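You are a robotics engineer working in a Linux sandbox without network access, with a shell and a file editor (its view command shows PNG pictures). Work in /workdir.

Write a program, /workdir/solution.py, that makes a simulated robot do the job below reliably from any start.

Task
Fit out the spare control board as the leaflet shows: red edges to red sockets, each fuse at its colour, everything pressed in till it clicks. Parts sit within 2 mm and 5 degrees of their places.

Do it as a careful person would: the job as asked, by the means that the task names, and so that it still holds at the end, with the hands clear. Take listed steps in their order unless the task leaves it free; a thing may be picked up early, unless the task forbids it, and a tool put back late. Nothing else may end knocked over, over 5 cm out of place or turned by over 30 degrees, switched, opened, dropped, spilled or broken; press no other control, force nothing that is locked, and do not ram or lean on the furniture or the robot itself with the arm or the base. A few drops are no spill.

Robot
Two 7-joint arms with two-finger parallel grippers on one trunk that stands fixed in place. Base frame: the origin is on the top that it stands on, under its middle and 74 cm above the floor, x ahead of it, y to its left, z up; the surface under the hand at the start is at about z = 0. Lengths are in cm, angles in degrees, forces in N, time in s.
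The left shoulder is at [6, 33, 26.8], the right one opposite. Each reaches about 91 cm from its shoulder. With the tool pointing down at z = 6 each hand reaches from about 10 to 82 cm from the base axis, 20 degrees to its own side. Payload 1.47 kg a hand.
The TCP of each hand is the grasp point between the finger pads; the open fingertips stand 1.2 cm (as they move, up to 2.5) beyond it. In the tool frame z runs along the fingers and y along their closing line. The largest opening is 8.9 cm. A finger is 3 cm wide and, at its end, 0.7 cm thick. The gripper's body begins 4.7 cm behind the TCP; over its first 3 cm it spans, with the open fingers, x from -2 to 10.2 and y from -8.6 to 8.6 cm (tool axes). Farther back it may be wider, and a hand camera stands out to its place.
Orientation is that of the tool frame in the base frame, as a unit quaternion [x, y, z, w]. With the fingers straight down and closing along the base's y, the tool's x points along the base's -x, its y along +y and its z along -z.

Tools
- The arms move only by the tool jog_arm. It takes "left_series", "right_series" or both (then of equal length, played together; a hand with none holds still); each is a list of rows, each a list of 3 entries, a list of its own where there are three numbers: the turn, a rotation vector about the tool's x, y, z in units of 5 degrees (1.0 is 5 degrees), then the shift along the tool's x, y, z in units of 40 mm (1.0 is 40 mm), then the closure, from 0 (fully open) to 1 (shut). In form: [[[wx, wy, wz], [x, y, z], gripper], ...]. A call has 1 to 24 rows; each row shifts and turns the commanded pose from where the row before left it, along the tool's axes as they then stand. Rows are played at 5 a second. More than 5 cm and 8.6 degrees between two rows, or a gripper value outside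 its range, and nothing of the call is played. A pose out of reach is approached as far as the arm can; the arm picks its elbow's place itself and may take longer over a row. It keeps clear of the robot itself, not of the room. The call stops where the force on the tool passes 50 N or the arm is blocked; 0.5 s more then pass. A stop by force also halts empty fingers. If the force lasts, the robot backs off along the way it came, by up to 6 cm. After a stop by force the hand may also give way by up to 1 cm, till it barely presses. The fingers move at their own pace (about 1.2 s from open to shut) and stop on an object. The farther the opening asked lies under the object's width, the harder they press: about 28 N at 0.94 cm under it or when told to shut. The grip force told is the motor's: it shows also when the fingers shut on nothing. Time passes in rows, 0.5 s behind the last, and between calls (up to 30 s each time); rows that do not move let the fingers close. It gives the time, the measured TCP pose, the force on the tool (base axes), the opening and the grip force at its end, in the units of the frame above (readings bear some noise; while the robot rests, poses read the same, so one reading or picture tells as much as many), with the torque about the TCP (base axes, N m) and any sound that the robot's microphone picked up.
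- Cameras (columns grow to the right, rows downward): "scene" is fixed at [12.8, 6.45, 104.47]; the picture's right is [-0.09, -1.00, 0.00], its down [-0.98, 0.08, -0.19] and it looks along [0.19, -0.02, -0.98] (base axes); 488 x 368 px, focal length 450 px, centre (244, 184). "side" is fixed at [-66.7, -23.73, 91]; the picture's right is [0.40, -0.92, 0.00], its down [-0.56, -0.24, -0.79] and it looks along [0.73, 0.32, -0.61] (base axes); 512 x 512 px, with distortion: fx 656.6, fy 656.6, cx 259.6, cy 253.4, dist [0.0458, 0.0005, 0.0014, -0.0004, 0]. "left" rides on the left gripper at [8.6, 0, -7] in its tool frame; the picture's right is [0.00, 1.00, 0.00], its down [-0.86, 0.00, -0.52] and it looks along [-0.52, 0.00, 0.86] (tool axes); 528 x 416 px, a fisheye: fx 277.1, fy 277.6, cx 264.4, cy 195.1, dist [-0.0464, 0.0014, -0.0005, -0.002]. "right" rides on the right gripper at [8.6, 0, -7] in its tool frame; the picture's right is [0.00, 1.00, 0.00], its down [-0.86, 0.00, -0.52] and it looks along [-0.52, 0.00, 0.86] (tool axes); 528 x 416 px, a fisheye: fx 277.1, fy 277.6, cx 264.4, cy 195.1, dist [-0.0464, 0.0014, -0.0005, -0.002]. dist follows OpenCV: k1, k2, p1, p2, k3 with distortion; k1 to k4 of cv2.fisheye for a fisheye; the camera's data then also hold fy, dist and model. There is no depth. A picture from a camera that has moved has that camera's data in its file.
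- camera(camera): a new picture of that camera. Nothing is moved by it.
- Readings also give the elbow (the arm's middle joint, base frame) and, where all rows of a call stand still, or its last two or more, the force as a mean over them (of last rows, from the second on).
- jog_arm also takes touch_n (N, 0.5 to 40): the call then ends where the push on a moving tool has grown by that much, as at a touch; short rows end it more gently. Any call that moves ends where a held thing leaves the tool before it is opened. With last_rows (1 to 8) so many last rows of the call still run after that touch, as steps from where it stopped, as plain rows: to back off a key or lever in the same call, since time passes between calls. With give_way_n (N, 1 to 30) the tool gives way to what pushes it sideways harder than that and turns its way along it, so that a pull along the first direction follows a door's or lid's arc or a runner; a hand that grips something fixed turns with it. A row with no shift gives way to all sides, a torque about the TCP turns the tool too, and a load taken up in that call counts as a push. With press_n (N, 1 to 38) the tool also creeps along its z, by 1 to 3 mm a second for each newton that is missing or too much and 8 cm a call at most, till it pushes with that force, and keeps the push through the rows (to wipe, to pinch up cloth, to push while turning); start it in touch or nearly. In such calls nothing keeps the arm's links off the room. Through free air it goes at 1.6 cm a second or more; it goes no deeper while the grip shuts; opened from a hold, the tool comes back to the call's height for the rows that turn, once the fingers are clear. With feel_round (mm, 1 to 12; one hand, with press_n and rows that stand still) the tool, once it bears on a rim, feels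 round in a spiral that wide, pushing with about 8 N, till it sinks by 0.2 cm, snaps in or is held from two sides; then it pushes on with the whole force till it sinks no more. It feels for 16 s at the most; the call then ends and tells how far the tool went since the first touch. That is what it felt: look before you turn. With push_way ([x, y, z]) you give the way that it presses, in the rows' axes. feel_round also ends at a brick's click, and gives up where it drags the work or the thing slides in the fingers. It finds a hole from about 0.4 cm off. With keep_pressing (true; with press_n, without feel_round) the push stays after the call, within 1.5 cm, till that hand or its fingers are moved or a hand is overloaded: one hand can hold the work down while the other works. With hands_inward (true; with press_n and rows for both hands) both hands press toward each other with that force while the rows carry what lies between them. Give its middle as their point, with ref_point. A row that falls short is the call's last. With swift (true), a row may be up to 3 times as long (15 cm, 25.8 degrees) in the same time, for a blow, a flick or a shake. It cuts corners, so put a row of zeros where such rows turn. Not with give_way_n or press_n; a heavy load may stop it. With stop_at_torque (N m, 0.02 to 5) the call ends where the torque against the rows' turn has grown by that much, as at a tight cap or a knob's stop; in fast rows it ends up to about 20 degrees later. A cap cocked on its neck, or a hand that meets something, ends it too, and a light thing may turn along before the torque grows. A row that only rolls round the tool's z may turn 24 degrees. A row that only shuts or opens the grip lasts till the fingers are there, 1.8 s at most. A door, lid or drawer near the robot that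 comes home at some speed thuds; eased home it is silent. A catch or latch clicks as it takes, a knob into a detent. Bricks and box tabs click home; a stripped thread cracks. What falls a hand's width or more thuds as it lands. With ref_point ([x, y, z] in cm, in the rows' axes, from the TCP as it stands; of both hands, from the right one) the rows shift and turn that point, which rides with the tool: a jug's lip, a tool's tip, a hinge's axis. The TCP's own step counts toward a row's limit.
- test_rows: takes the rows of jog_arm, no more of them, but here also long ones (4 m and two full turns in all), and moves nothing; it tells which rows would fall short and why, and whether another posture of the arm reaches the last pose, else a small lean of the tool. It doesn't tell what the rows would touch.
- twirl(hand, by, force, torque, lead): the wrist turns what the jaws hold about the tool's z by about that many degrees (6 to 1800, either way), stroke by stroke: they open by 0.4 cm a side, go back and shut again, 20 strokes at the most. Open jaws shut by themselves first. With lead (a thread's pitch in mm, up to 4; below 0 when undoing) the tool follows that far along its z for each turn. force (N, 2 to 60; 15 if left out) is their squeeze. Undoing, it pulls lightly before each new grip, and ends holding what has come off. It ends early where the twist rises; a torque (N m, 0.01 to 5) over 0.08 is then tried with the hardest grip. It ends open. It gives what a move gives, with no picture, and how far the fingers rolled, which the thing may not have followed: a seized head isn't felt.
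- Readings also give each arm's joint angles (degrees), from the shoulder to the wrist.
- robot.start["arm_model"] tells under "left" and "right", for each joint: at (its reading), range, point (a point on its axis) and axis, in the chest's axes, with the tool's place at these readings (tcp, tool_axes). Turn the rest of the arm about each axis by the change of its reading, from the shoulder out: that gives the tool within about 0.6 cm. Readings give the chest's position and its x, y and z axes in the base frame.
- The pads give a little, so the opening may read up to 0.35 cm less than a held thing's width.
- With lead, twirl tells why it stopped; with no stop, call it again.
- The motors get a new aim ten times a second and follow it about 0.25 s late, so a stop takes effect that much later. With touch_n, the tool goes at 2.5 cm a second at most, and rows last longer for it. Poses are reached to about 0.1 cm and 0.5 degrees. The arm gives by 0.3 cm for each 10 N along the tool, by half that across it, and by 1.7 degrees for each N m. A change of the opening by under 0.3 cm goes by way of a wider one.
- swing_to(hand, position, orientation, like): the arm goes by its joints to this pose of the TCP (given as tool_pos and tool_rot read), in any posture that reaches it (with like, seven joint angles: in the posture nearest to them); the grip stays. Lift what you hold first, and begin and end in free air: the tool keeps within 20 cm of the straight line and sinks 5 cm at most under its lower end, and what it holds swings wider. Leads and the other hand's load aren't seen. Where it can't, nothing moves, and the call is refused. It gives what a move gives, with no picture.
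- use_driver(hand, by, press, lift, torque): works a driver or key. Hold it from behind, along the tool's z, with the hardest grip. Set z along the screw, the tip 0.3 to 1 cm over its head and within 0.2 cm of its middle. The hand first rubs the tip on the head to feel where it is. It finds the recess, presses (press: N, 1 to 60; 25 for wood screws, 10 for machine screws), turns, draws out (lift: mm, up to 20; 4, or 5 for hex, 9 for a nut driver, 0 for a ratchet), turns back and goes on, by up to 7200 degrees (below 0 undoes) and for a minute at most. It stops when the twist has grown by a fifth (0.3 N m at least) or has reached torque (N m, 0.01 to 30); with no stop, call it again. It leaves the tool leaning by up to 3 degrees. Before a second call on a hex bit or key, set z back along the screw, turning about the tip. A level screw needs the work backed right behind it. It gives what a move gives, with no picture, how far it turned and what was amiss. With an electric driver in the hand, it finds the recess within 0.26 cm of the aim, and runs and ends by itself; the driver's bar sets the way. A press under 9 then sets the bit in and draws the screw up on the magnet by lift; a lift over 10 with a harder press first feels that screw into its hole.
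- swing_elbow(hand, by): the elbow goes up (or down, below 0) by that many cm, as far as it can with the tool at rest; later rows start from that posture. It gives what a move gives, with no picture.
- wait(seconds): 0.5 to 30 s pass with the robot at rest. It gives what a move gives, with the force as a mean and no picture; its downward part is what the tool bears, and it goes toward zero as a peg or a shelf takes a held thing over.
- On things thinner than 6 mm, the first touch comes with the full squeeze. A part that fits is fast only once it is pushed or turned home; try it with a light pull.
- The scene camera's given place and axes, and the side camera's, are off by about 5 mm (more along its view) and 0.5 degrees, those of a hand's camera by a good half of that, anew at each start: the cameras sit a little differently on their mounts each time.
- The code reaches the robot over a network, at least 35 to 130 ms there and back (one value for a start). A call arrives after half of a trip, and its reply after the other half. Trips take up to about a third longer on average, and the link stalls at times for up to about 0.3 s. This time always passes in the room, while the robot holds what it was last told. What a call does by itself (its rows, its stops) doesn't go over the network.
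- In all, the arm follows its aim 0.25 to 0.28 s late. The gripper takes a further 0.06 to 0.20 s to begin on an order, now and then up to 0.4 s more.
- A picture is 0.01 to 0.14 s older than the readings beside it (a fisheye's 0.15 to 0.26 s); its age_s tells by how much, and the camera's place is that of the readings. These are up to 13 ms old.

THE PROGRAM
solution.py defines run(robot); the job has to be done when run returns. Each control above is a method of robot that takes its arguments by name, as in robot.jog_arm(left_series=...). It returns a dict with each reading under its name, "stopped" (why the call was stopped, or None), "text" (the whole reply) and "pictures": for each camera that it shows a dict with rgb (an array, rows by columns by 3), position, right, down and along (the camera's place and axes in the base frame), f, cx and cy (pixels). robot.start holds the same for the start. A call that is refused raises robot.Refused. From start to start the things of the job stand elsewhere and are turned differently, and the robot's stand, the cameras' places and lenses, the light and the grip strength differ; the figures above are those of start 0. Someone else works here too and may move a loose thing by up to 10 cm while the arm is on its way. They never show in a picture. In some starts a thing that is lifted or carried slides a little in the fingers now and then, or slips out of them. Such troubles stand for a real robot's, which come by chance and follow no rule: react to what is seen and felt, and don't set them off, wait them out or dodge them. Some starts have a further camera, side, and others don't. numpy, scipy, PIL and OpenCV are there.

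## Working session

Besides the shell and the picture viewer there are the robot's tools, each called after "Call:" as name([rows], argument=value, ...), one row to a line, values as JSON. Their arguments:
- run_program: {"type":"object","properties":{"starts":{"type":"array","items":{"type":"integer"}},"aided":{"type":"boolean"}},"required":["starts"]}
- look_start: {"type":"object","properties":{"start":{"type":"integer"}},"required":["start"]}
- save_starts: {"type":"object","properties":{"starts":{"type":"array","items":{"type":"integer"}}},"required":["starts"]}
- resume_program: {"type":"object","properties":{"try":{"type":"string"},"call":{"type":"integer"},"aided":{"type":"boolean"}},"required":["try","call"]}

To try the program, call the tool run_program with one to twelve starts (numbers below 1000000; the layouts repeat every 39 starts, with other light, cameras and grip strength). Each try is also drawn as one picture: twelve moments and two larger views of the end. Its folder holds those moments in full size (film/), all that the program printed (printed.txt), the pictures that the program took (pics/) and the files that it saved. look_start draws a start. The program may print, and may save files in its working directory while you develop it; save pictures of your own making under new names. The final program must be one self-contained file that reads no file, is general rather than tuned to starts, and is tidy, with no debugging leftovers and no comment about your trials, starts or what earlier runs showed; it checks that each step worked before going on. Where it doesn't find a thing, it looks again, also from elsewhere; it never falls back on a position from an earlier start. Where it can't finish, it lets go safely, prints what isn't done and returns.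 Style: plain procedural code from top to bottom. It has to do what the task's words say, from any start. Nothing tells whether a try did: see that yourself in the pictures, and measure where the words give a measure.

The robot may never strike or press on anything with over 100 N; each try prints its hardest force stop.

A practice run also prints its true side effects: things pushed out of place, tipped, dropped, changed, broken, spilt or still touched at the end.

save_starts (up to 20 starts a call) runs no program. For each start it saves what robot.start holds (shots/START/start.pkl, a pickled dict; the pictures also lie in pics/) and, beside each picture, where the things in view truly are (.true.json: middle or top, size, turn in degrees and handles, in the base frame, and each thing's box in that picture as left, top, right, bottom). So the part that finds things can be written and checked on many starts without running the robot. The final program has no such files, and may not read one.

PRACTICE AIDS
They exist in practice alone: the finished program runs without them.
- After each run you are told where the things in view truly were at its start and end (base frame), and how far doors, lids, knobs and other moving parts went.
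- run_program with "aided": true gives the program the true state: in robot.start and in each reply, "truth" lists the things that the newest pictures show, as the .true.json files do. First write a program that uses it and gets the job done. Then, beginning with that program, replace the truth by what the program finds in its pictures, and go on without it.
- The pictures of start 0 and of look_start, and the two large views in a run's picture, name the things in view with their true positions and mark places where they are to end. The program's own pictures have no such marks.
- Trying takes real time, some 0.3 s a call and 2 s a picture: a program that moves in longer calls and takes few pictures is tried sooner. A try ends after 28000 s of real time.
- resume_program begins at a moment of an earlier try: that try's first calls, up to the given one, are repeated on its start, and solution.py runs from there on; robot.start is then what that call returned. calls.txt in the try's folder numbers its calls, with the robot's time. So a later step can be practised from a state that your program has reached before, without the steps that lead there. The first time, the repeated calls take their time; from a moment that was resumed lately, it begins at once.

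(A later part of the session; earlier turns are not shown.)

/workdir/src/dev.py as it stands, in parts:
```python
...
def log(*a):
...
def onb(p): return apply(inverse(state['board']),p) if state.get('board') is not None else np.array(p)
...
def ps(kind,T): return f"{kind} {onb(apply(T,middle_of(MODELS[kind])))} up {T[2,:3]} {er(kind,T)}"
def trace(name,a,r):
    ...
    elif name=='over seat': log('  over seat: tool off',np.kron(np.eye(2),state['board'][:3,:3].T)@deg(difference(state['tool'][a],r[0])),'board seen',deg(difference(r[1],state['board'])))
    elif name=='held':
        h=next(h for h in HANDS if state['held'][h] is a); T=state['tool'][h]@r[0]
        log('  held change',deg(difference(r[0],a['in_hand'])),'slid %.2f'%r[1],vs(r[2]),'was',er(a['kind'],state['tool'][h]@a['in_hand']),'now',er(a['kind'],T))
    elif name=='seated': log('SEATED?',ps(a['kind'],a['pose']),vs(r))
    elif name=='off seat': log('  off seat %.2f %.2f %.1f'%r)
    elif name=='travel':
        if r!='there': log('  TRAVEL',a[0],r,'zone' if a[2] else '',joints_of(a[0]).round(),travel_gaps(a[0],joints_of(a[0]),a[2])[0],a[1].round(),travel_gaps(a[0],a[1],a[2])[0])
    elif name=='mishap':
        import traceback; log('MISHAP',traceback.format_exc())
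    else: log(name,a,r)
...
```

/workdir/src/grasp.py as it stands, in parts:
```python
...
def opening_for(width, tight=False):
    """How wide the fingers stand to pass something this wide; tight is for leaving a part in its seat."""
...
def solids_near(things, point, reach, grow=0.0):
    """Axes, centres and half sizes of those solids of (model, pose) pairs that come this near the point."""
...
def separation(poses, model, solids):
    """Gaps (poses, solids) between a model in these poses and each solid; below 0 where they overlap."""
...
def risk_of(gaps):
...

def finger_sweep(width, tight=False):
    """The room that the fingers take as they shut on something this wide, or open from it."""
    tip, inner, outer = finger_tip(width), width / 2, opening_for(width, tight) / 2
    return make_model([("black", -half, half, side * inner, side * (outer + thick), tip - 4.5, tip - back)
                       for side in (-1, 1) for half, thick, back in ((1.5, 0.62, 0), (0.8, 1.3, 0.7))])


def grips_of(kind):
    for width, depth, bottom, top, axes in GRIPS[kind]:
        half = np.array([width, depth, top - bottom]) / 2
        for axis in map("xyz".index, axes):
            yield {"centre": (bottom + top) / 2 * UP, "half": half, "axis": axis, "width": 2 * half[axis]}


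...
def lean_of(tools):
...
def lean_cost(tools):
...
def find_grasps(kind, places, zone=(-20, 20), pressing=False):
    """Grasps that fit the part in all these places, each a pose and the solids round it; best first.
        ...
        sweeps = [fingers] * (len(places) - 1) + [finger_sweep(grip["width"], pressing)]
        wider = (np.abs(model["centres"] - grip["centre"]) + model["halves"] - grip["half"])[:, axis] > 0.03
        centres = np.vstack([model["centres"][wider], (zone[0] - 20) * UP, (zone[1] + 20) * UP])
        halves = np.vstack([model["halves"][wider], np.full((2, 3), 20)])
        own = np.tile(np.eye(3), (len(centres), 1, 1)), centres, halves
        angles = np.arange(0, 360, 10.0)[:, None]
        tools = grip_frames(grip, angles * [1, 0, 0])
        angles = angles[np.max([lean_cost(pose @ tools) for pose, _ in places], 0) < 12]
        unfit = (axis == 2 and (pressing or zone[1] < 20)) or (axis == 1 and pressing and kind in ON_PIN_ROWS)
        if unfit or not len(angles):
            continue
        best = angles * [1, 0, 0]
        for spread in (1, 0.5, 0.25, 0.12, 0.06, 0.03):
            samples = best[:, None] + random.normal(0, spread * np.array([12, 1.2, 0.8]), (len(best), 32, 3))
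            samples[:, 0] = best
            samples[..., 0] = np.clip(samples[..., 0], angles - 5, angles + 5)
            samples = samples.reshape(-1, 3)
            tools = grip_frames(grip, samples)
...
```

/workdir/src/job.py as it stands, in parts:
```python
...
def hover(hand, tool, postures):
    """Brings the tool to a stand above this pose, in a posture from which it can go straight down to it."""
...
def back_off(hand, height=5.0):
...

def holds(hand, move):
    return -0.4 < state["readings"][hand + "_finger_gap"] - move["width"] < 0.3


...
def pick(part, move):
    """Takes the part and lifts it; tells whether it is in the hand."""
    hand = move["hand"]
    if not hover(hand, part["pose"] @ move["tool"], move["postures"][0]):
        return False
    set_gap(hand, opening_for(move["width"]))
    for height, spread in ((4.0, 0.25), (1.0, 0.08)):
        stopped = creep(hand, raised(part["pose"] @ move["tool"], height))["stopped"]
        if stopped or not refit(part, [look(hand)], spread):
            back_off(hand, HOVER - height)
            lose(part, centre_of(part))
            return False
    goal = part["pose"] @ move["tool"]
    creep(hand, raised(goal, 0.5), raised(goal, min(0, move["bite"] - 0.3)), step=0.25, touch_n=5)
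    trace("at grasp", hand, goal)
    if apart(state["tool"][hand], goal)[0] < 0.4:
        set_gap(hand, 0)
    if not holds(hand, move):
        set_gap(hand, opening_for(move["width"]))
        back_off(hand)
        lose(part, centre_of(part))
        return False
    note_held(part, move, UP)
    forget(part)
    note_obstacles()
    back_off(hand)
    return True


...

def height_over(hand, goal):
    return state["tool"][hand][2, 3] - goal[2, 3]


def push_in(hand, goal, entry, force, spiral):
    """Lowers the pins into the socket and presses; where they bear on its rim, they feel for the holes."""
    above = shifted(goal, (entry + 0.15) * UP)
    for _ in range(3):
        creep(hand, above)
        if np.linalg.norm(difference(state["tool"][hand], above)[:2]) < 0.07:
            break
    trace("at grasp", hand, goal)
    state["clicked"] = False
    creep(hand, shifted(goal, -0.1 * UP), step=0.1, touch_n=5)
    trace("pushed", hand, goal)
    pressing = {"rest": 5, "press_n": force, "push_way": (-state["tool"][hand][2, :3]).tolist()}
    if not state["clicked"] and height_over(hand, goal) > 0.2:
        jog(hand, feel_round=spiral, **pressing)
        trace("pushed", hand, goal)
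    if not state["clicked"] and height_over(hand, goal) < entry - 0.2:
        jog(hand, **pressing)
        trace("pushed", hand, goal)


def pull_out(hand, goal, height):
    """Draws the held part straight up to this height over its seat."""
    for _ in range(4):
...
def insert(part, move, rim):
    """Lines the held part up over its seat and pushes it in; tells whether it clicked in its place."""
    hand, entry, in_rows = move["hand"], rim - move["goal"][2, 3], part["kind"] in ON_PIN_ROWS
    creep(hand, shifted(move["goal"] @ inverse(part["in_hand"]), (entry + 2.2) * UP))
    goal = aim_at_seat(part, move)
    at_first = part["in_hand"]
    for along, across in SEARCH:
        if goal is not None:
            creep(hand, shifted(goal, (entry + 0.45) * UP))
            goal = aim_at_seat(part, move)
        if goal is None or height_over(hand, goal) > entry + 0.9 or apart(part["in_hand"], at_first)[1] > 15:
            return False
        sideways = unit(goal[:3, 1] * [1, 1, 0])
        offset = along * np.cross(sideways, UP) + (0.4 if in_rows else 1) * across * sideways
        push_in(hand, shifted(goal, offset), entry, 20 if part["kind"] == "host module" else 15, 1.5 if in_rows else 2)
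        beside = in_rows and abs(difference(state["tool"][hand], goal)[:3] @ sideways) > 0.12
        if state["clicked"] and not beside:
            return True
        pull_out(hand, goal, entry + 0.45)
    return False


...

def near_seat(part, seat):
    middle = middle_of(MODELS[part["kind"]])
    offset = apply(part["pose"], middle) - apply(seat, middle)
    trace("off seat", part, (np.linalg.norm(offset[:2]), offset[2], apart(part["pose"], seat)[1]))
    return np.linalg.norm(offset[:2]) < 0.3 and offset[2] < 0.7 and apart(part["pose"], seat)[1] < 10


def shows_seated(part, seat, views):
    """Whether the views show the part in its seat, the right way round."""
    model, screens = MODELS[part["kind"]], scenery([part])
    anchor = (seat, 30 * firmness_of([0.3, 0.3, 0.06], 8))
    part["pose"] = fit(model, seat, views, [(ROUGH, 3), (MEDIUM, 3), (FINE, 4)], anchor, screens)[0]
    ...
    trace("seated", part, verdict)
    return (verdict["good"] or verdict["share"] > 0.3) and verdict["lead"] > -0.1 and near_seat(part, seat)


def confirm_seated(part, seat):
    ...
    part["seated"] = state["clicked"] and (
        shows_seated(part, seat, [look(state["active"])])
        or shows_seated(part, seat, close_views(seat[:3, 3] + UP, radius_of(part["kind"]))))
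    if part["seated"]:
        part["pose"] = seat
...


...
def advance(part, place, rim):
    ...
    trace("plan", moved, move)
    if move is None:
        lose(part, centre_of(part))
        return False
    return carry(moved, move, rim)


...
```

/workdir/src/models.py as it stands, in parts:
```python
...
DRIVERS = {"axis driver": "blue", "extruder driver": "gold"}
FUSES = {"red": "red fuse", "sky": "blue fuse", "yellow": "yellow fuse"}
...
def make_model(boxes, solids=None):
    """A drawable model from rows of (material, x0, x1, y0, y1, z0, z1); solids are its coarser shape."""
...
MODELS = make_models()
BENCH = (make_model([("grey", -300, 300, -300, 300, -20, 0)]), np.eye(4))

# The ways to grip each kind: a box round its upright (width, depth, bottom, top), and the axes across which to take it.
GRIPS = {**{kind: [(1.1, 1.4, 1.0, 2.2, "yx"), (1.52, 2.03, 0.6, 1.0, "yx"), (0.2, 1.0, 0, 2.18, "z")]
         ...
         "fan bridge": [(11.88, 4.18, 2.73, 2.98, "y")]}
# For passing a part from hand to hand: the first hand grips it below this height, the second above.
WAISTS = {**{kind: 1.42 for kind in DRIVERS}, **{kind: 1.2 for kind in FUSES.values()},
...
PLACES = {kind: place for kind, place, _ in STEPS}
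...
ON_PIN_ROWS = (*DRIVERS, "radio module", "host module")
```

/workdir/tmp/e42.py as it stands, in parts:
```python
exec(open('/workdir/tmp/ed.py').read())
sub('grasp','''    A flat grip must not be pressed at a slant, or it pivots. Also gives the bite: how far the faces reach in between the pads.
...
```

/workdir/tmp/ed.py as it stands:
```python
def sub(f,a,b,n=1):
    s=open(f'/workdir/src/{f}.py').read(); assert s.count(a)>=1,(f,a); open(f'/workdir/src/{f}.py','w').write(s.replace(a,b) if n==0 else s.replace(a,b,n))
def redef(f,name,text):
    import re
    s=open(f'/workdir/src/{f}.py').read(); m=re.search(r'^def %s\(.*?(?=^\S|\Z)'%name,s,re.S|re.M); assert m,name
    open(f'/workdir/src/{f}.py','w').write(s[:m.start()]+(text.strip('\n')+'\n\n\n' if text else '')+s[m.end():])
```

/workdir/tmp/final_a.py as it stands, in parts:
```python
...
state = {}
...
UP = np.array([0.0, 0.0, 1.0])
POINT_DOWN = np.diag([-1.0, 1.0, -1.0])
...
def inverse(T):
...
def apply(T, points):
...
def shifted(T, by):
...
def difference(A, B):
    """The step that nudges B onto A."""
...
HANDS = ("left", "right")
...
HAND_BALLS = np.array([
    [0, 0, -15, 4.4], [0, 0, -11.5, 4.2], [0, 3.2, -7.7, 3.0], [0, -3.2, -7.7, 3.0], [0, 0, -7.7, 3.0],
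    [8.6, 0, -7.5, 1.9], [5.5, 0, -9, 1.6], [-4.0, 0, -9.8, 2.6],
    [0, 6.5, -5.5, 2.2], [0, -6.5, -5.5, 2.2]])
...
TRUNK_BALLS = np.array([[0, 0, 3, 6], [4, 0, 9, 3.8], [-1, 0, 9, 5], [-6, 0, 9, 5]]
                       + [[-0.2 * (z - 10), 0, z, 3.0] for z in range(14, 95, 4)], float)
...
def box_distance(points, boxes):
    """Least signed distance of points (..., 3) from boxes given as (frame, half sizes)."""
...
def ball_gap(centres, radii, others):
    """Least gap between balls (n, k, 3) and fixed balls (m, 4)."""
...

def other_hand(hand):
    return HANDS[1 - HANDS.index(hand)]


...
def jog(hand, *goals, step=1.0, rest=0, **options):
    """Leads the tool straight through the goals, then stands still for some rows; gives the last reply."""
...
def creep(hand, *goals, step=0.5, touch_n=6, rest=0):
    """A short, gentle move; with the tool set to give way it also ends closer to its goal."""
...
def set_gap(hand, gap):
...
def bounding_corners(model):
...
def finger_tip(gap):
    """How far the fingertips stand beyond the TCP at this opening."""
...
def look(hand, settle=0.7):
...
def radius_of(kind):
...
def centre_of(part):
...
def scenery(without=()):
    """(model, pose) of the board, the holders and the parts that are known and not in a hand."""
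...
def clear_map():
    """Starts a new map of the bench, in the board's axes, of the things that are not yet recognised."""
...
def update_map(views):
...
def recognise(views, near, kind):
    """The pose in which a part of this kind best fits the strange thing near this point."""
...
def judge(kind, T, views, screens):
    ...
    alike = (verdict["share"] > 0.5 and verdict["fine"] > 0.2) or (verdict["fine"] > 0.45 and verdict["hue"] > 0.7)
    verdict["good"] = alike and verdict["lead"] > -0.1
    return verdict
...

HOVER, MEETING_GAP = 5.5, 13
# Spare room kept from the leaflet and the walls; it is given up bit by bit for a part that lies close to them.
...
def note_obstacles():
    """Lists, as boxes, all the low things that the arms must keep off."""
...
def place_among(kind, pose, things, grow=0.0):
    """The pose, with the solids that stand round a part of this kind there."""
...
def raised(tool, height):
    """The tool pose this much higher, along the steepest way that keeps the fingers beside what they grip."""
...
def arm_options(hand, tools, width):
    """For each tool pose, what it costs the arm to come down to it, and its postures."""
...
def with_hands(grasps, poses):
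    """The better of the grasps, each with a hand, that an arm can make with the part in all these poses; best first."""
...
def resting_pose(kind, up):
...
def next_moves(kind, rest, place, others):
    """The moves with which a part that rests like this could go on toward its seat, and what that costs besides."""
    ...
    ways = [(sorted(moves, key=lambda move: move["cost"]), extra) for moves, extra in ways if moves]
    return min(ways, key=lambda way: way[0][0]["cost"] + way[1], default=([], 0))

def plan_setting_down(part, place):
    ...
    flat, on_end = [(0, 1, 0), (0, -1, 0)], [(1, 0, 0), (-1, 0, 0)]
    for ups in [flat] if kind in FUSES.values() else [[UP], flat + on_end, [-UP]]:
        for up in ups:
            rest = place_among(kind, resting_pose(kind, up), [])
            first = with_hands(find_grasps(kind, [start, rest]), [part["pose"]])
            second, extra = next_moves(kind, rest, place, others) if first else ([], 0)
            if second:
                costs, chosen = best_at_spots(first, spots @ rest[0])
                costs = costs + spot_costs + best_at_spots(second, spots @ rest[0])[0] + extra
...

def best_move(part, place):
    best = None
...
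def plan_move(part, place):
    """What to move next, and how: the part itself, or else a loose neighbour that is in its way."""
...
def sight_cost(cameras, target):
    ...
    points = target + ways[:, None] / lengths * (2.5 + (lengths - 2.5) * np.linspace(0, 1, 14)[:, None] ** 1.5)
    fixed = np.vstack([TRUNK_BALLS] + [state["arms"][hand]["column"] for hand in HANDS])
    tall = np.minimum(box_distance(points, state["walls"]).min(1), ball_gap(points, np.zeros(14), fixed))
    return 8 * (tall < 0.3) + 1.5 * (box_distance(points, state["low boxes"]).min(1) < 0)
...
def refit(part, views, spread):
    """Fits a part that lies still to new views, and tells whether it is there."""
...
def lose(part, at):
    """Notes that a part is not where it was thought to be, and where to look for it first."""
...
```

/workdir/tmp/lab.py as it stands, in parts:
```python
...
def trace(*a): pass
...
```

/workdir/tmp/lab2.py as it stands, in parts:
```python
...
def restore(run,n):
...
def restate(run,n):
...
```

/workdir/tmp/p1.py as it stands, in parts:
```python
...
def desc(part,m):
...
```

```bash
cd /workdir; cat > tmp/e43.py <<'EOF'
exec(open('/workdir/tmp/ed.py').read())
import re
s=open('/workdir/src/models.py').read()
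a=s.index('# The ways to grip each kind'); b=s.index('# For passing a part from hand')
s=s[:a]+'''# The ways to grip each kind: a box round its upright (width, depth, bottom, top), the axes across which it can be held
# for pressing it in, and those that only serve to carry it.
GRIPS = {**{kind: [(1.1, 1.4, 1.0, 2.2, "x", "y"), (1.52, 2.03, 0.6, 1.0, "x", "y"), (0.2, 1.0, 0, 2.18, "", "z")]
            for kind in DRIVERS},
         **{kind: [(1.9, 0.5, 0.64, 1.82, "xy", ""), (0.5, 0.08, 0, 1.82, "", "z")] for kind in FUSES.values()},
         "terminal block": [(2.3, 1.3, 0.9, 2.25, "xy", ""), (1.2, 0.5, 0, 2.25, "", "z")],
         "radio module": [(1.44, 1.2, 1.0, 1.42, "x", ""), (2.1, 2.8, 0.85, 1.0, "", "xy")],
         "host module": [(3.4, 3.0, 1.0, 2.1, "x", "y"), (5.5, 4.0, 0.85, 1.0, "", "xy")],
         "fan bridge": [(11.88, 4.18, 2.73, 2.98, "y", "")]}
'''+s[b:]
open('/workdir/src/models.py','w').write(s)
redef('grasp','grips_of','''
def grips_of(kind, pressing):
    for width, depth, bottom, top, firm_axes, other_axes in GRIPS[kind]:
        half = np.array([width, depth, top - bottom]) / 2
        for axis in map("xyz".index, firm_axes + ("" if pressing else other_axes)):
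            yield {"centre": (bottom + top) / 2 * UP, "half": half, "axis": axis, "width": 2 * half[axis]}
''')
sub('grasp','grips_of(kind):\n        axis','grips_of(kind, pressing):\n        axis')
sub('grasp','''        unfit = (axis == 2 and (pressing or zone[1] < 20)) or (axis == 1 and pressing and kind in ON_PIN_ROWS)
        if unfit or not len(angles):''','''        if not len(angles) or (axis == 2 and zone[1] < 20):''')
redef('grasp','finger_sweep','''
def finger_sweep(width, at_seat=False):
    """The room that the fingers take as they shut on something this wide, or open from it.

    At the seat they open less, and must not straddle a neighbour that is as wide as the part.
    """
    tip, inner, outer = finger_tip(width), max(0, width / 2 - 0.35 * at_seat), opening_for(width, at_seat) / 2
    return make_model([("black", -half, half, side * inner, side * (outer + thick), tip - 4.5, tip - back)
                       for side in (-1, 1) for half, thick, back in ((1.5, 0.62, 0), (0.8, 1.3, 0.7))])
''')
sub('parts','''alike and verdict["lead"] > -0.1''','''alike and verdict["lead"] > -0.1 and verdict["hue"] > 0.25''')
sub('job','''def shows_seated(part, seat, views):''','''def shows_seated(part, seat, views, least_hue):''')
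sub('job','''    return (verdict["good"] or verdict["share"] > 0.3) and verdict["lead"] > -0.1 and near_seat(part, seat)
''','''    alike = (verdict["good"] or verdict["share"] > 0.3) and verdict["hue"] > least_hue
    return alike and verdict["lead"] > -0.1 and near_seat(part, seat)
''')
sub('job','[look(state["active"])])','[look(state["active"])], 0.56)')
sub('job','radius_of(part["kind"]))))','radius_of(part["kind"])), 0.4))')
sub('job','''        if state["clicked"] and not beside:''','''        if state["clicked"] and not beside and height_over(hand, goal) < 0.55:''')
sub('job','''    creep(hand, raised(goal, 0.5), raised(goal, min(0, move["bite"] - 0.3)), step=0.25, touch_n=5)
''','''    touched = creep(hand, raised(goal, 0.5), raised(goal, min(0, move["bite"] - 0.3)), step=0.25, touch_n=5)["stopped"]
    if touched and 0.03 < height_over(hand, goal) < 0.4:
        creep(hand, raised(goal, -0.06), step=0.1, touch_n=12)
''')
sub('job','''def height_over(hand, goal):
    return state["tool"][hand][2, 3] - goal[2, 3]


''','')
sub('job','''def holds(hand, move):''','''def height_over(hand, goal):
    return state["tool"][hand][2, 3] - goal[2, 3]


def holds(hand, move):''')
redef('job','push_in','''
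def push_in(hand, goal, entry, force, spiral):
    """Lowers the pins into the socket and presses slowly; where they bear on its rim, they feel for the holes."""
    above, home = shifted(goal, (entry + 0.15) * UP), shifted(goal, -0.7 * UP)
    for _ in range(3):
        creep(hand, above)
        if np.linalg.norm(difference(state["tool"][hand], above)[:2]) < 0.07:
            break
    trace("at grasp", hand, goal)
    state["clicked"] = False
    creep(hand, shifted(goal, -0.1 * UP), step=0.1, touch_n=5)
    trace("pushed", hand, goal)
    if not state["clicked"] and height_over(hand, goal) < entry - 0.03:
        creep(hand, home, step=0.1, touch_n=force - 4)
        trace("pushed", hand, goal)
    if not state["clicked"] and height_over(hand, goal) > 0.2:
        jog(hand, rest=5, press_n=force, push_way=(-state["tool"][hand][2, :3]).tolist(), feel_round=spiral)
        trace("pushed", hand, goal)
    if not state["clicked"] and height_over(hand, goal) < entry - 0.2:
        creep(hand, shifted(state["tool"][hand], -height_over(hand, home) * UP), step=0.1, touch_n=force)
        trace("pushed", hand, goal)
''')
# set-down in any orientation, and shoving
sub('plan','''    for ups in [flat] if kind in FUSES.values() else [[UP], flat + on_end, [-UP]]:
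        for up in ups:
            rest = place_among(kind, resting_pose(kind, up), [])
            first = with_hands(find_grasps(kind, [start, rest]), [part["pose"]])
            second, extra = next_moves(kind, rest, place, others) if first else ([], 0)
            if second:
''','''    for ups in ([flat] if kind in FUSES.values() else [[UP], flat + on_end, [-UP]]) + [[part["pose"][2, :3]]]:
        for up in ups:
            rest = place_among(kind, resting_pose(kind, up), [])
            first = with_hands(find_grasps(kind, [start, rest]), [part["pose"]])
            if first:
                second, extra = next_moves(kind, rest, place, others) or (first, 10)
''')
sub('plan','''key=lambda way: way[0][0]["cost"] + way[1], default=([], 0))''','''key=lambda way: way[0][0]["cost"] + way[1], default=None)''')
sub('plan','''def best_move(part, place):''','''def elbow_room(points):
    """How far these points lie from the robot's stand, the walls and the low things."""
    stand = ball_gap(points[:, None], np.zeros(1), stand_balls())
    return np.min([stand, box_distance(points, state["walls"]), box_distance(points, state["low boxes"]) + 6], 0)


def plan_shove(part):
    """A push with the shut fingertips toward the open, for a part that cannot be gripped where it lies; or None."""
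    kind, random, count = part["kind"], state["random"], 1500
    model, middle, fingers = MODELS[kind], centre_of(part), finger_sweep(0)
    bottom, top = np.percentile(apply(part["pose"], bounding_corners(model))[:, 2], [0, 90])
    bearings, backs, heights = random.uniform([0, 0.8, max(bottom, 0)], [2 * np.pi, radius_of(kind) + 2.5, top], (count, 3)).T
    ways = np.c_[np.cos(bearings), np.sin(bearings), np.zeros(count)]
    angles = random.uniform([0, -45, -12], [360, 45, 12], (count, 3))
    starts = np.tile(np.eye(4), (count, 1, 1))
    starts[:, :3, :3] = Rotation.from_euler("ZYX", angles, degrees=True).as_matrix() @ POINT_DOWN
    lowest = np.c_[np.clip(-8 * starts[:, 2, 0], -1.5, 1.5), np.zeros(count), np.full(count, finger_tip(0))]
    starts[:, :3, 3] = middle * [1, 1, 0] + np.outer(heights, UP) - backs[:, None] * ways
    starts[:, :3, 3] -= (starts[:, :3, :3] @ lowest[..., None])[..., 0]
    own = solids_near([(model, part["pose"])], middle, 20)
    others = solids_near([BENCH] + scenery([part]), middle, radius_of(kind) + SHOVE + 3)
    costs = 3 * risk_of(separation(starts, fingers, own) - 0.1) + lean_cost(starts) + (heights - bottom) / (top - bottom)
    costs -= np.minimum(elbow_room(middle + SHOVE * ways), 14) / 2
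    ends, pushed, depths = starts.copy(), np.tile(shifted(part["pose"], 0.15 * UP), (count, 1, 1)), np.zeros(count)
    for share in np.linspace(0, 1, 9):
        ends[:, :3, 3] = starts[:, :3, 3] + (share * (backs + SHOVE))[:, None] * ways
        pushed[:, :3, 3] = part["pose"][:3, 3] + 0.15 * UP + share * SHOVE * ways
        depths = np.maximum(depths, -separation(ends, fingers, own).min(1))
        costs += risk_of(separation(ends, fingers, others)) / 3 + 0.5 * (separation(pushed, model, others).min(1) < -0.1)
    chosen = np.argsort(costs + 40 * np.maximum(0.25 - depths, 0))[:80]
    moves = []
    for hand in HANDS:
        (first, postures), (second, _) = (arm_options(hand, tools[chosen], 0) for tools in (starts, ends))
        moves += [{"hand": hand, "cost": cost, "start": starts[i], "end": ends[i], "postures": found, "shift": SHOVE * ways[i]}
                  for i, cost, found in zip(chosen, costs[chosen] + first + second, postures) if cost < 15]
    return min(moves, key=lambda move: move["cost"], default=None)


def best_move(part, place):''')
sub('plan','HOVER, MEETING_GAP = 5.5, 13','HOVER, MEETING_GAP, SHOVE = 5.5, 13, 4.0')
sub('arm','''def other_hand(hand):''','''def stand_balls():
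    return np.vstack([TRUNK_BALLS] + [state["arms"][hand]["column"] for hand in HANDS])


def other_hand(hand):''')
sub('finding','''    fixed = np.vstack([TRUNK_BALLS] + [state["arms"][hand]["column"] for hand in HANDS])
''','')
sub('finding','ball_gap(points, np.zeros(14), fixed))','ball_gap(points, np.zeros(14), stand_balls()))')
sub('job','''def near_seat(''','''def shove(part):
    """Pushes the part a little way, so that it lies differently; it has to be looked for afterwards."""
    move, at = plan_shove(part), centre_of(part)
    trace("shove", part, move)
    if move is not None and hover(move["hand"], move["start"], move["postures"]):
        hand = move["hand"]
        set_gap(hand, 0)
        creep(hand, raised(move["start"], 0.6), touch_n=4)
        creep(hand, move["start"], step=0.2, touch_n=4)
        if height_over(hand, move["start"]) < 0.3:
            creep(hand, move["end"], step=0.3, touch_n=4)
        back_off(hand)
        at = at + move["shift"] / 2
    lose(part, at)


def near_seat(''')
sub('job','''    if move is None:
        lose(part, centre_of(part))
        return False
''','''    if move is None or (move["cost"] > 18 and state["setbacks"] % 2):
        shove(part)
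        return False
''')
sub('dev','''    elif name=='mishap':''','''    elif name=='shove': log('SHOVE',ps(a['kind'],a['pose']),r and (r['hand'],round(r['cost'],1),onb(apply(r['start'],[0,0,finger_tip(0)])),r['shift']@state['board'][:3,:3],lean_of(r['start'][None])))
    elif name=='mishap':''')
EOF
python tmp/e43.py; python tmp/lint.py | tr '\n' ';'; cat > tmp/s1.py <<'EOF'
exec(open('/workdir/tmp/lab2.py').read()); exec(open('/workdir/tmp/p1.py').read().split('\n',1)[1].split("if len(sys.argv)>1")[0])
def case(run,line):
    L=open(f'/workdir/runs/{run}/log.txt').read().splitlines(); n=next(int(l.split()[1]) for l in L[line:] if l.startswith('  pic'))
    n0=next(int(l.split()[1]) for l in L[line::-1] if l.startswith('  pic'))
    return L,n0,n
def rebuild(run,line,kind):
    L,n0,n=case(run,line); m=re.search(r'\[(.*?)\] up',L[line]); at=np.array(m[1].split(),float)
    V=[restore(run,k) for k in (n0-1,n0)]; restate(run,n0)
    state['parts']=[p for p in state['parts'] if p['seated'] or p['kind']!=kind]
    update_map(V); T=recognise(V,apply(state['board'],at),kind); part=dict(kind=kind,pose=T,seated=False); state['parts'].append(part); refit(part,V,.1)
    clear_map(); state['map']['weight']+=1; note_obstacles()
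    return part
if sys.argv[0].endswith('s1.py'):
  for run,line,kind in (('028_start25',739,'radio module'),('028_start1',505,'blue fuse'),('028_start1',399,'blue fuse'),('028_start6',538,'yellow fuse')):
    part=rebuild(run,line,kind); print(run,apply(inverse(state['board']),centre_of(part)),part['pose'][2,:3])
    t=time.time(); p,m=plan_move(part,PLACES[kind]); print(p['kind'],desc(p,m),m and m.get('goal',np.eye(4))[2,:3],round(time.time()-t))
    for i in range(3):
        t=time.time(); r=plan_shove(part); print(r and (r['hand'],round(r['cost'],1),apply(inverse(state['board'])@r['start'],[0,0,finger_tip(0)]),r['shift']@state['board'][:3,:3],lean_of(r['start'][None]),state['board'][:3,:3].T@r['start'][:3,0]),round(time.time()-t,1))
EOF
python tmp/s1.py
```

```text
plan 233 126;plan 243 121;plan 250 121;plan 255 127;unused top run;UNDEFINED jog rest;UNDEFINED jog step;UNDEFINED creep touch_n;UNDEFINED creep rest;UNDEFINED creep step;keys once ['_series', 'red hole'];028_start25 [ 4.097 -4.609  2.949] [-0.008  0.725 -0.688]
radio module down l 12.0 g0 b0.57 [ 0.  -0.3  0.3] ln -18>25 [0. 1. 0.] 1
('right', np.float64(-3.1), array([ 3.266, -0.899,  3.624]), array([ 0.825, -3.914,  0.002]), array([6.732]), array([-0.084,  0.995, -0.048])) 2.3
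('right', np.float64(-3.0), array([ 2.103, -2.818,  3.603]), array([ 1.668, -3.636,  0.003]), array([14.047]), array([-0.37 , -0.897,  0.241])) 2.3
('right', np.float64(-3.1), array([ 2.649, -0.712,  3.881]), array([ 0.929, -3.891,  0.002]), array([4.266]), array([-0.761, -0.644,  0.07 ])) 2.4
028_start1 [27.571 -8.681  0.276] [-0.    -0.983  0.181]
blue fuse None None 4
None 0.7
None 0.7
None 0.7
028_start1 [ 26.598 -10.608   0.291] [0.001 0.99  0.142]
blue fuse down l 23.5 g2 b0.15 [-1.1  0.9  0.9] ln 48>47 [0. 1. 0.] 2
None 0.6
None 0.6
None 0.6
028_start6 [ 18.026 -22.945   0.268] [-0.014  0.996  0.091]
yellow fuse down l 18.3 g2 b0.15 [-1.   0.5  0.9] ln -28>-27 [0. 1. 0.] 2
('right', np.float64(-1.5), array([ 16.995, -26.416,   0.837]), array([0.163, 3.997, 0.001]), array([19.151]), array([ 0.622,  0.711, -0.328])) 0.6
('left', np.float64(-2.4), array([ 17.88 , -26.611,   1.134]), array([-0.861,  3.906,  0.001]), array([35.062]), array([ 0.492,  0.655, -0.574])) 0.5
('right', np.float64(-1.5), array([ 16.121, -26.985,   1.23 ]), array([2.006, 3.461, 0.001]), array([35.533]), array([-0.178, -0.809,  0.56 ])) 0.6
```

```bash
cd /workdir; python - <<'EOF'
import cv2,glob,os,numpy as np
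run='028_start1'
P=[f for f in sorted(glob.glob(f'runs/{run}/pics/*.png'),key=lambda f:int(os.path.basename(f).split('_')[0])) if not os.path.basename(f).startswith('000')]
L=open(f'runs/{run}/log.txt').read().splitlines()
ns=[int(l.split()[1]) for l in L[395:530] if l.startswith('  pic')]; print(ns)
ims=[cv2.imread(P[n-1]) for n in (ns[0],ns[1],ns[-1],ns[-2])]
cv2.imwrite('tmp/o.png',np.vstack([np.hstack(ims[:2]),np.hstack(ims[2:])]))
EOF
```

```text
[72, 73, 74, 75, 76, 77, 78, 79, 80, 81, 82, 83, 84, 85, 86, 87, 88, 89, 90, 91, 92, 93, 94, 95]
```

View /workdir/tmp/o.png

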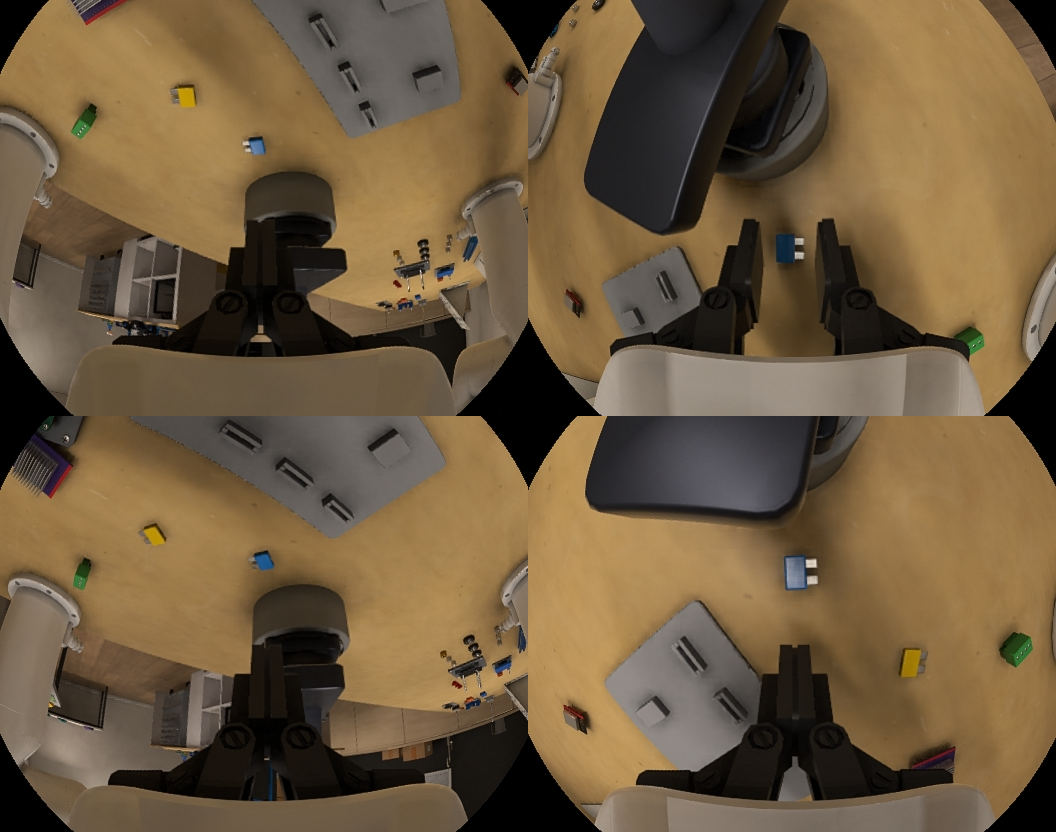

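```bash
cd /workdir; cat > tmp/e44.py <<'EOF'
exec(open('/workdir/tmp/ed.py').read())
redef('plan','plan_shove','''
def trial_shoves(part, count):
    """Random tool poses with the shut fingertips beside the part, and for each the level way through its middle."""
    random, corners = state["random"], apply(part["pose"], bounding_corners(MODELS[part["kind"]]))
    bearings = random.uniform(0, 2 * np.pi, count)
    ways = np.c_[np.cos(bearings), np.sin(bearings), np.zeros(count)]
    ways *= random.uniform(0.8, radius_of(part["kind"]) + 2.5, (count, 1))
    heights = random.uniform(max(corners[:, 2].min(), 0.1), max(corners[:, 2].max() - 0.2, 0.3), count)
    tools = np.tile(np.eye(4), (count, 1, 1))
    angles = random.uniform([0, -58, -12], [360, 58, 12], (count, 3))
    tools[:, :3, :3] = Rotation.from_euler("ZYX", angles, degrees=True).as_matrix() @ POINT_DOWN
    lowest = np.c_[np.clip(-8 * tools[:, 2, 0], -1.5, 1.5), np.zeros(count), np.full(count, finger_tip(0))]
    tips = centre_of(part) * [1, 1, 0] + np.outer(heights, UP) - ways
    tools[:, :3, 3] = tips - (tools[:, :3, :3] @ lowest[..., None])[..., 0]
    return tools, ways


def hand_room(tools):
    """Least gap of the hand's body, at each of these poses, from the robot's stand, the walls and the bench."""
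    centres, radii = HAND_BALLS[:, :3] @ tools[:, :3, :3].transpose(0, 2, 1) + tools[:, None, :3, 3], HAND_BALLS[:, 3]
    nearest = np.minimum(box_distance(centres, state["walls"]) - state["wall margin"], centres[..., 2])
    return np.minimum((nearest - radii).min(1), ball_gap(centres, radii, stand_balls()) - 0.7)


def plan_shove(part):
    """A push with the shut fingertips toward the open, for a part that cannot be gripped where it lies; or None."""
    model, middle, fingers = MODELS[part["kind"]], centre_of(part), finger_sweep(0)
    own = solids_near([(model, part["pose"])], middle, 20)
    others = solids_near([BENCH] + scenery([part]), middle, radius_of(part["kind"]) + SHOVE + 3)
    starts, ways = trial_shoves(part, 12000)
    free = np.flatnonzero((hand_room(starts) > 0.6) & (separation(starts, fingers, own).min(1) > 0.2))[:1200]
    starts, ways = starts[free], ways[free]
    shifts = SHOVE * ways / np.linalg.norm(ways, axis=1, keepdims=True)
    costs = lean_cost(starts) - np.minimum(elbow_room(middle + shifts), 14) / 2
    ends, pushed, depths = starts.copy(), np.tile(part["pose"], (len(starts), 1, 1)), np.zeros(len(starts))
    for share in np.linspace(0, 1, 12):
        ends[:, :3, 3] = starts[:, :3, 3] + share * (ways + shifts)
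        pushed[:, :3, 3] = part["pose"][:3, 3] + 0.25 * UP + share * shifts
        depths = np.maximum(depths, -separation(ends, fingers, own).min(1))
        costs += risk_of(separation(ends, fingers, others)) / 6 + 0.4 * (separation(pushed, model, others).min(1) < 0)
    costs += 40 * np.maximum(0.2 - depths, 0) - 2 * np.minimum(depths, 1) + 20 * (hand_room(ends) < 0.6)
    chosen, moves = np.argsort(costs)[:80], []
    for hand in HANDS if len(chosen) else ():
        (first, postures), (second, _) = (arm_options(hand, tools[chosen], 0) for tools in (starts, ends))
        moves += [{"hand": hand, "cost": cost, "start": starts[i], "end": ends[i], "postures": found}
                  for i, cost, found in zip(chosen, costs[chosen] + first + second, postures) if cost < 15]
    return min(moves, key=lambda move: move["cost"], default=None)
''')
sub('job','''        at = at + move["shift"] / 2
    lose(part, at)
''','''    lose(part, centre_of(part))
''')
sub('job','''    move, at = plan_shove(part), centre_of(part)
''','''    move = plan_shove(part)
''')
sub('dev',"r['shift']@state","(r['end']-r['start'])[:3,3]@state")
EOF
python tmp/e44.py; sed -i "s/r\['shift'\]@/(r['end']-r['start'])[:3,3]@/" tmp/s1.py; python tmp/lint.py | tr '\n' ';'; python tmp/s1.py
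```

```text
unused top run;UNDEFINED jog step;UNDEFINED jog rest;UNDEFINED creep touch_n;UNDEFINED creep step;UNDEFINED creep rest;keys once ['_series', 'red hole'];028_start25 [ 4.097 -4.609  2.949] [-0.008  0.725 -0.688]
radio module down l 12.0 g0 b0.57 [ 0.  -0.3  0.3] ln -18>25 [0. 1. 0.] 1
('right', np.float64(-5.6), array([ 2.636, -1.359,  2.928]), array([ 2.976, -7.177,  0.005]), array([6.127]), array([ 0.075,  0.997, -0.029])) 2.5
('right', np.float64(-5.6), array([ 2.856, -1.89 ,  3.216]), array([-0.533, -6.465,  0.002]), array([12.422]), array([-0.964,  0.16 ,  0.213])) 2.6
('right', np.float64(-5.5), array([ 2.015, -1.264,  3.47 ]), array([ 1.771, -7.253,  0.004]), array([10.454]), array([-0.987, -0.017,  0.159])) 2.6
028_start1 [27.571 -8.681  0.276] [-0.    -0.983  0.181]
blue fuse None None 4
None 0.8
None 0.7
None 0.7
028_start1 [ 26.598 -10.608   0.291] [0.001 0.99  0.142]
blue fuse down l 23.5 g2 b0.15 [-1.1  0.9  0.9] ln 48>47 [0. 1. 0.] 1
('right', np.float64(-0.5), array([ 28.288, -13.705,   1.101]), array([-1.254,  6.561, -0.001]), array([31.837]), array([-0.791,  0.31 , -0.527])) 0.8
None 0.7
None 0.7
028_start6 [ 18.026 -22.945   0.268] [-0.014  0.996  0.091]
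yellow fuse down l 18.3 g2 b0.15 [-1.   0.5  0.9] ln -28>-27 [0. 1. 0.] 1
('right', np.float64(-3.4), array([ 17.518, -25.998,   0.717]), array([-1.354,  5.932,  0.002]), array([20.73]), array([ 0.648,  0.681, -0.342])) 0.7
('left', np.float64(-3.6), array([ 18.406, -26.721,   1.151]), array([-1.786,  6.445,  0.002]), array([35.639]), array([ 0.225,  0.79 , -0.569])) 0.6
('right', np.float64(-3.6), array([ 17.599, -26.694,   0.816]), array([-1.997,  7.48 ,  0.002]), array([21.206]), array([ 0.928,  0.089, -0.361])) 0.6
```

```bash
cd /workdir && ls && wc -l src/* && cat tmp/s1.py && cat mk.py
```

```text
mk.py
pics
runs
shots
solution.py
src
src_ctx3
src_ctx4
src_ctx5
src_ctx6
src_ctx7
src_ctx8
src_ctx9
start0
tmp
   278 src/arm.py
    79 src/dev.py
    44 src/dev2.py
    67 src/devlib.py
    24 src/e1.py
    35 src/e2.py
    20 src/e3.py
    30 src/e4.py
    15 src/e5.py
    20 src/e6.py
    26 src/e7.py
    42 src/e8.py
    32 src/ex.py
   299 src/finding.py
   100 src/geom.py
   139 src/grasp.py
    16 src/head.py
   426 src/job.py
   158 src/models.py
   143 src/motion.py
   227 src/parts.py
   306 src/plan.py
    56 src/pmodels.py
   136 src/search.py
   139 src/views.py
   237 src/vision.py
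    14 src/x1.py
    22 src/x2.py
    35 src/x3.py
    21 src/x4.py
    18 src/x5.py
     1 src/x6.py
  3205 total
exec(open('/workdir/tmp/lab2.py').read()); exec(open('/workdir/tmp/p1.py').read().split('\n',1)[1].split("if len(sys.argv)>1")[0])
def case(run,line):
    L=open(f'/workdir/runs/{run}/log.txt').read().splitlines(); n=next(int(l.split()[1]) for l in L[line:] if l.startswith('  pic'))
    n0=next(int(l.split()[1]) for l in L[line::-1] if l.startswith('  pic'))
    return L,n0,n
def rebuild(run,line,kind):
    L,n0,n=case(run,line); m=re.search(r'\[(.*?)\] up',L[line]); at=np.array(m[1].split(),float)
    V=[restore(run,k) for k in (n0-1,n0)]; restate(run,n0)
    state['parts']=[p for p in state['parts'] if p['seated'] or p['kind']!=kind]
    update_map(V); T=recognise(V,apply(state['board'],at),kind); part=dict(kind=kind,pose=T,seated=False); state['parts'].append(part); refit(part,V,.1)
    clear_map(); state['map']['weight']+=1; note_obstacles()
    return part
if sys.argv[0].endswith('s1.py'):
  for run,line,kind in (('028_start25',739,'radio module'),('028_start1',505,'blue fuse'),('028_start1',399,'blue fuse'),('028_start6',538,'yellow fuse')):
    part=rebuild(run,line,kind); print(run,apply(inverse(state['board']),centre_of(part)),part['pose'][2,:3])
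    t=time.time(); p,m=plan_move(part,PLACES[kind]); print(p['kind'],desc(p,m),m and m.get('goal',np.eye(4))[2,:3],round(time.time()-t))
    for i in range(3):
        t=time.time(); r=plan_shove(part); print(r and (r['hand'],round(r['cost'],1),apply(inverse(state['board'])@r['start'],[0,0,finger_tip(0)]),(r['end']-r['start'])[:3,3]@state['board'][:3,:3],lean_of(r['start'][None]),state['board'][:3,:3].T@r['start'][:3,0]),round(time.time()-t,1))
import sys,re
FILES='head geom models arm motion vision views search parts grasp plan finding job'.split()
final='final' in sys.argv
src=''.join(open(f'/workdir/src/{f}.py').read().rstrip()+'\n\n\n' for f in FILES+([] if final else ['dev']+sys.argv[1:]))
if final: src=re.sub(r'^ *trace\(.*\)\n','',src,flags=re.M).rstrip()+'\n'
open('/workdir/solution.py','w').write(src); compile(src,'s','exec'); print(len(src.splitlines()),'lines')
```

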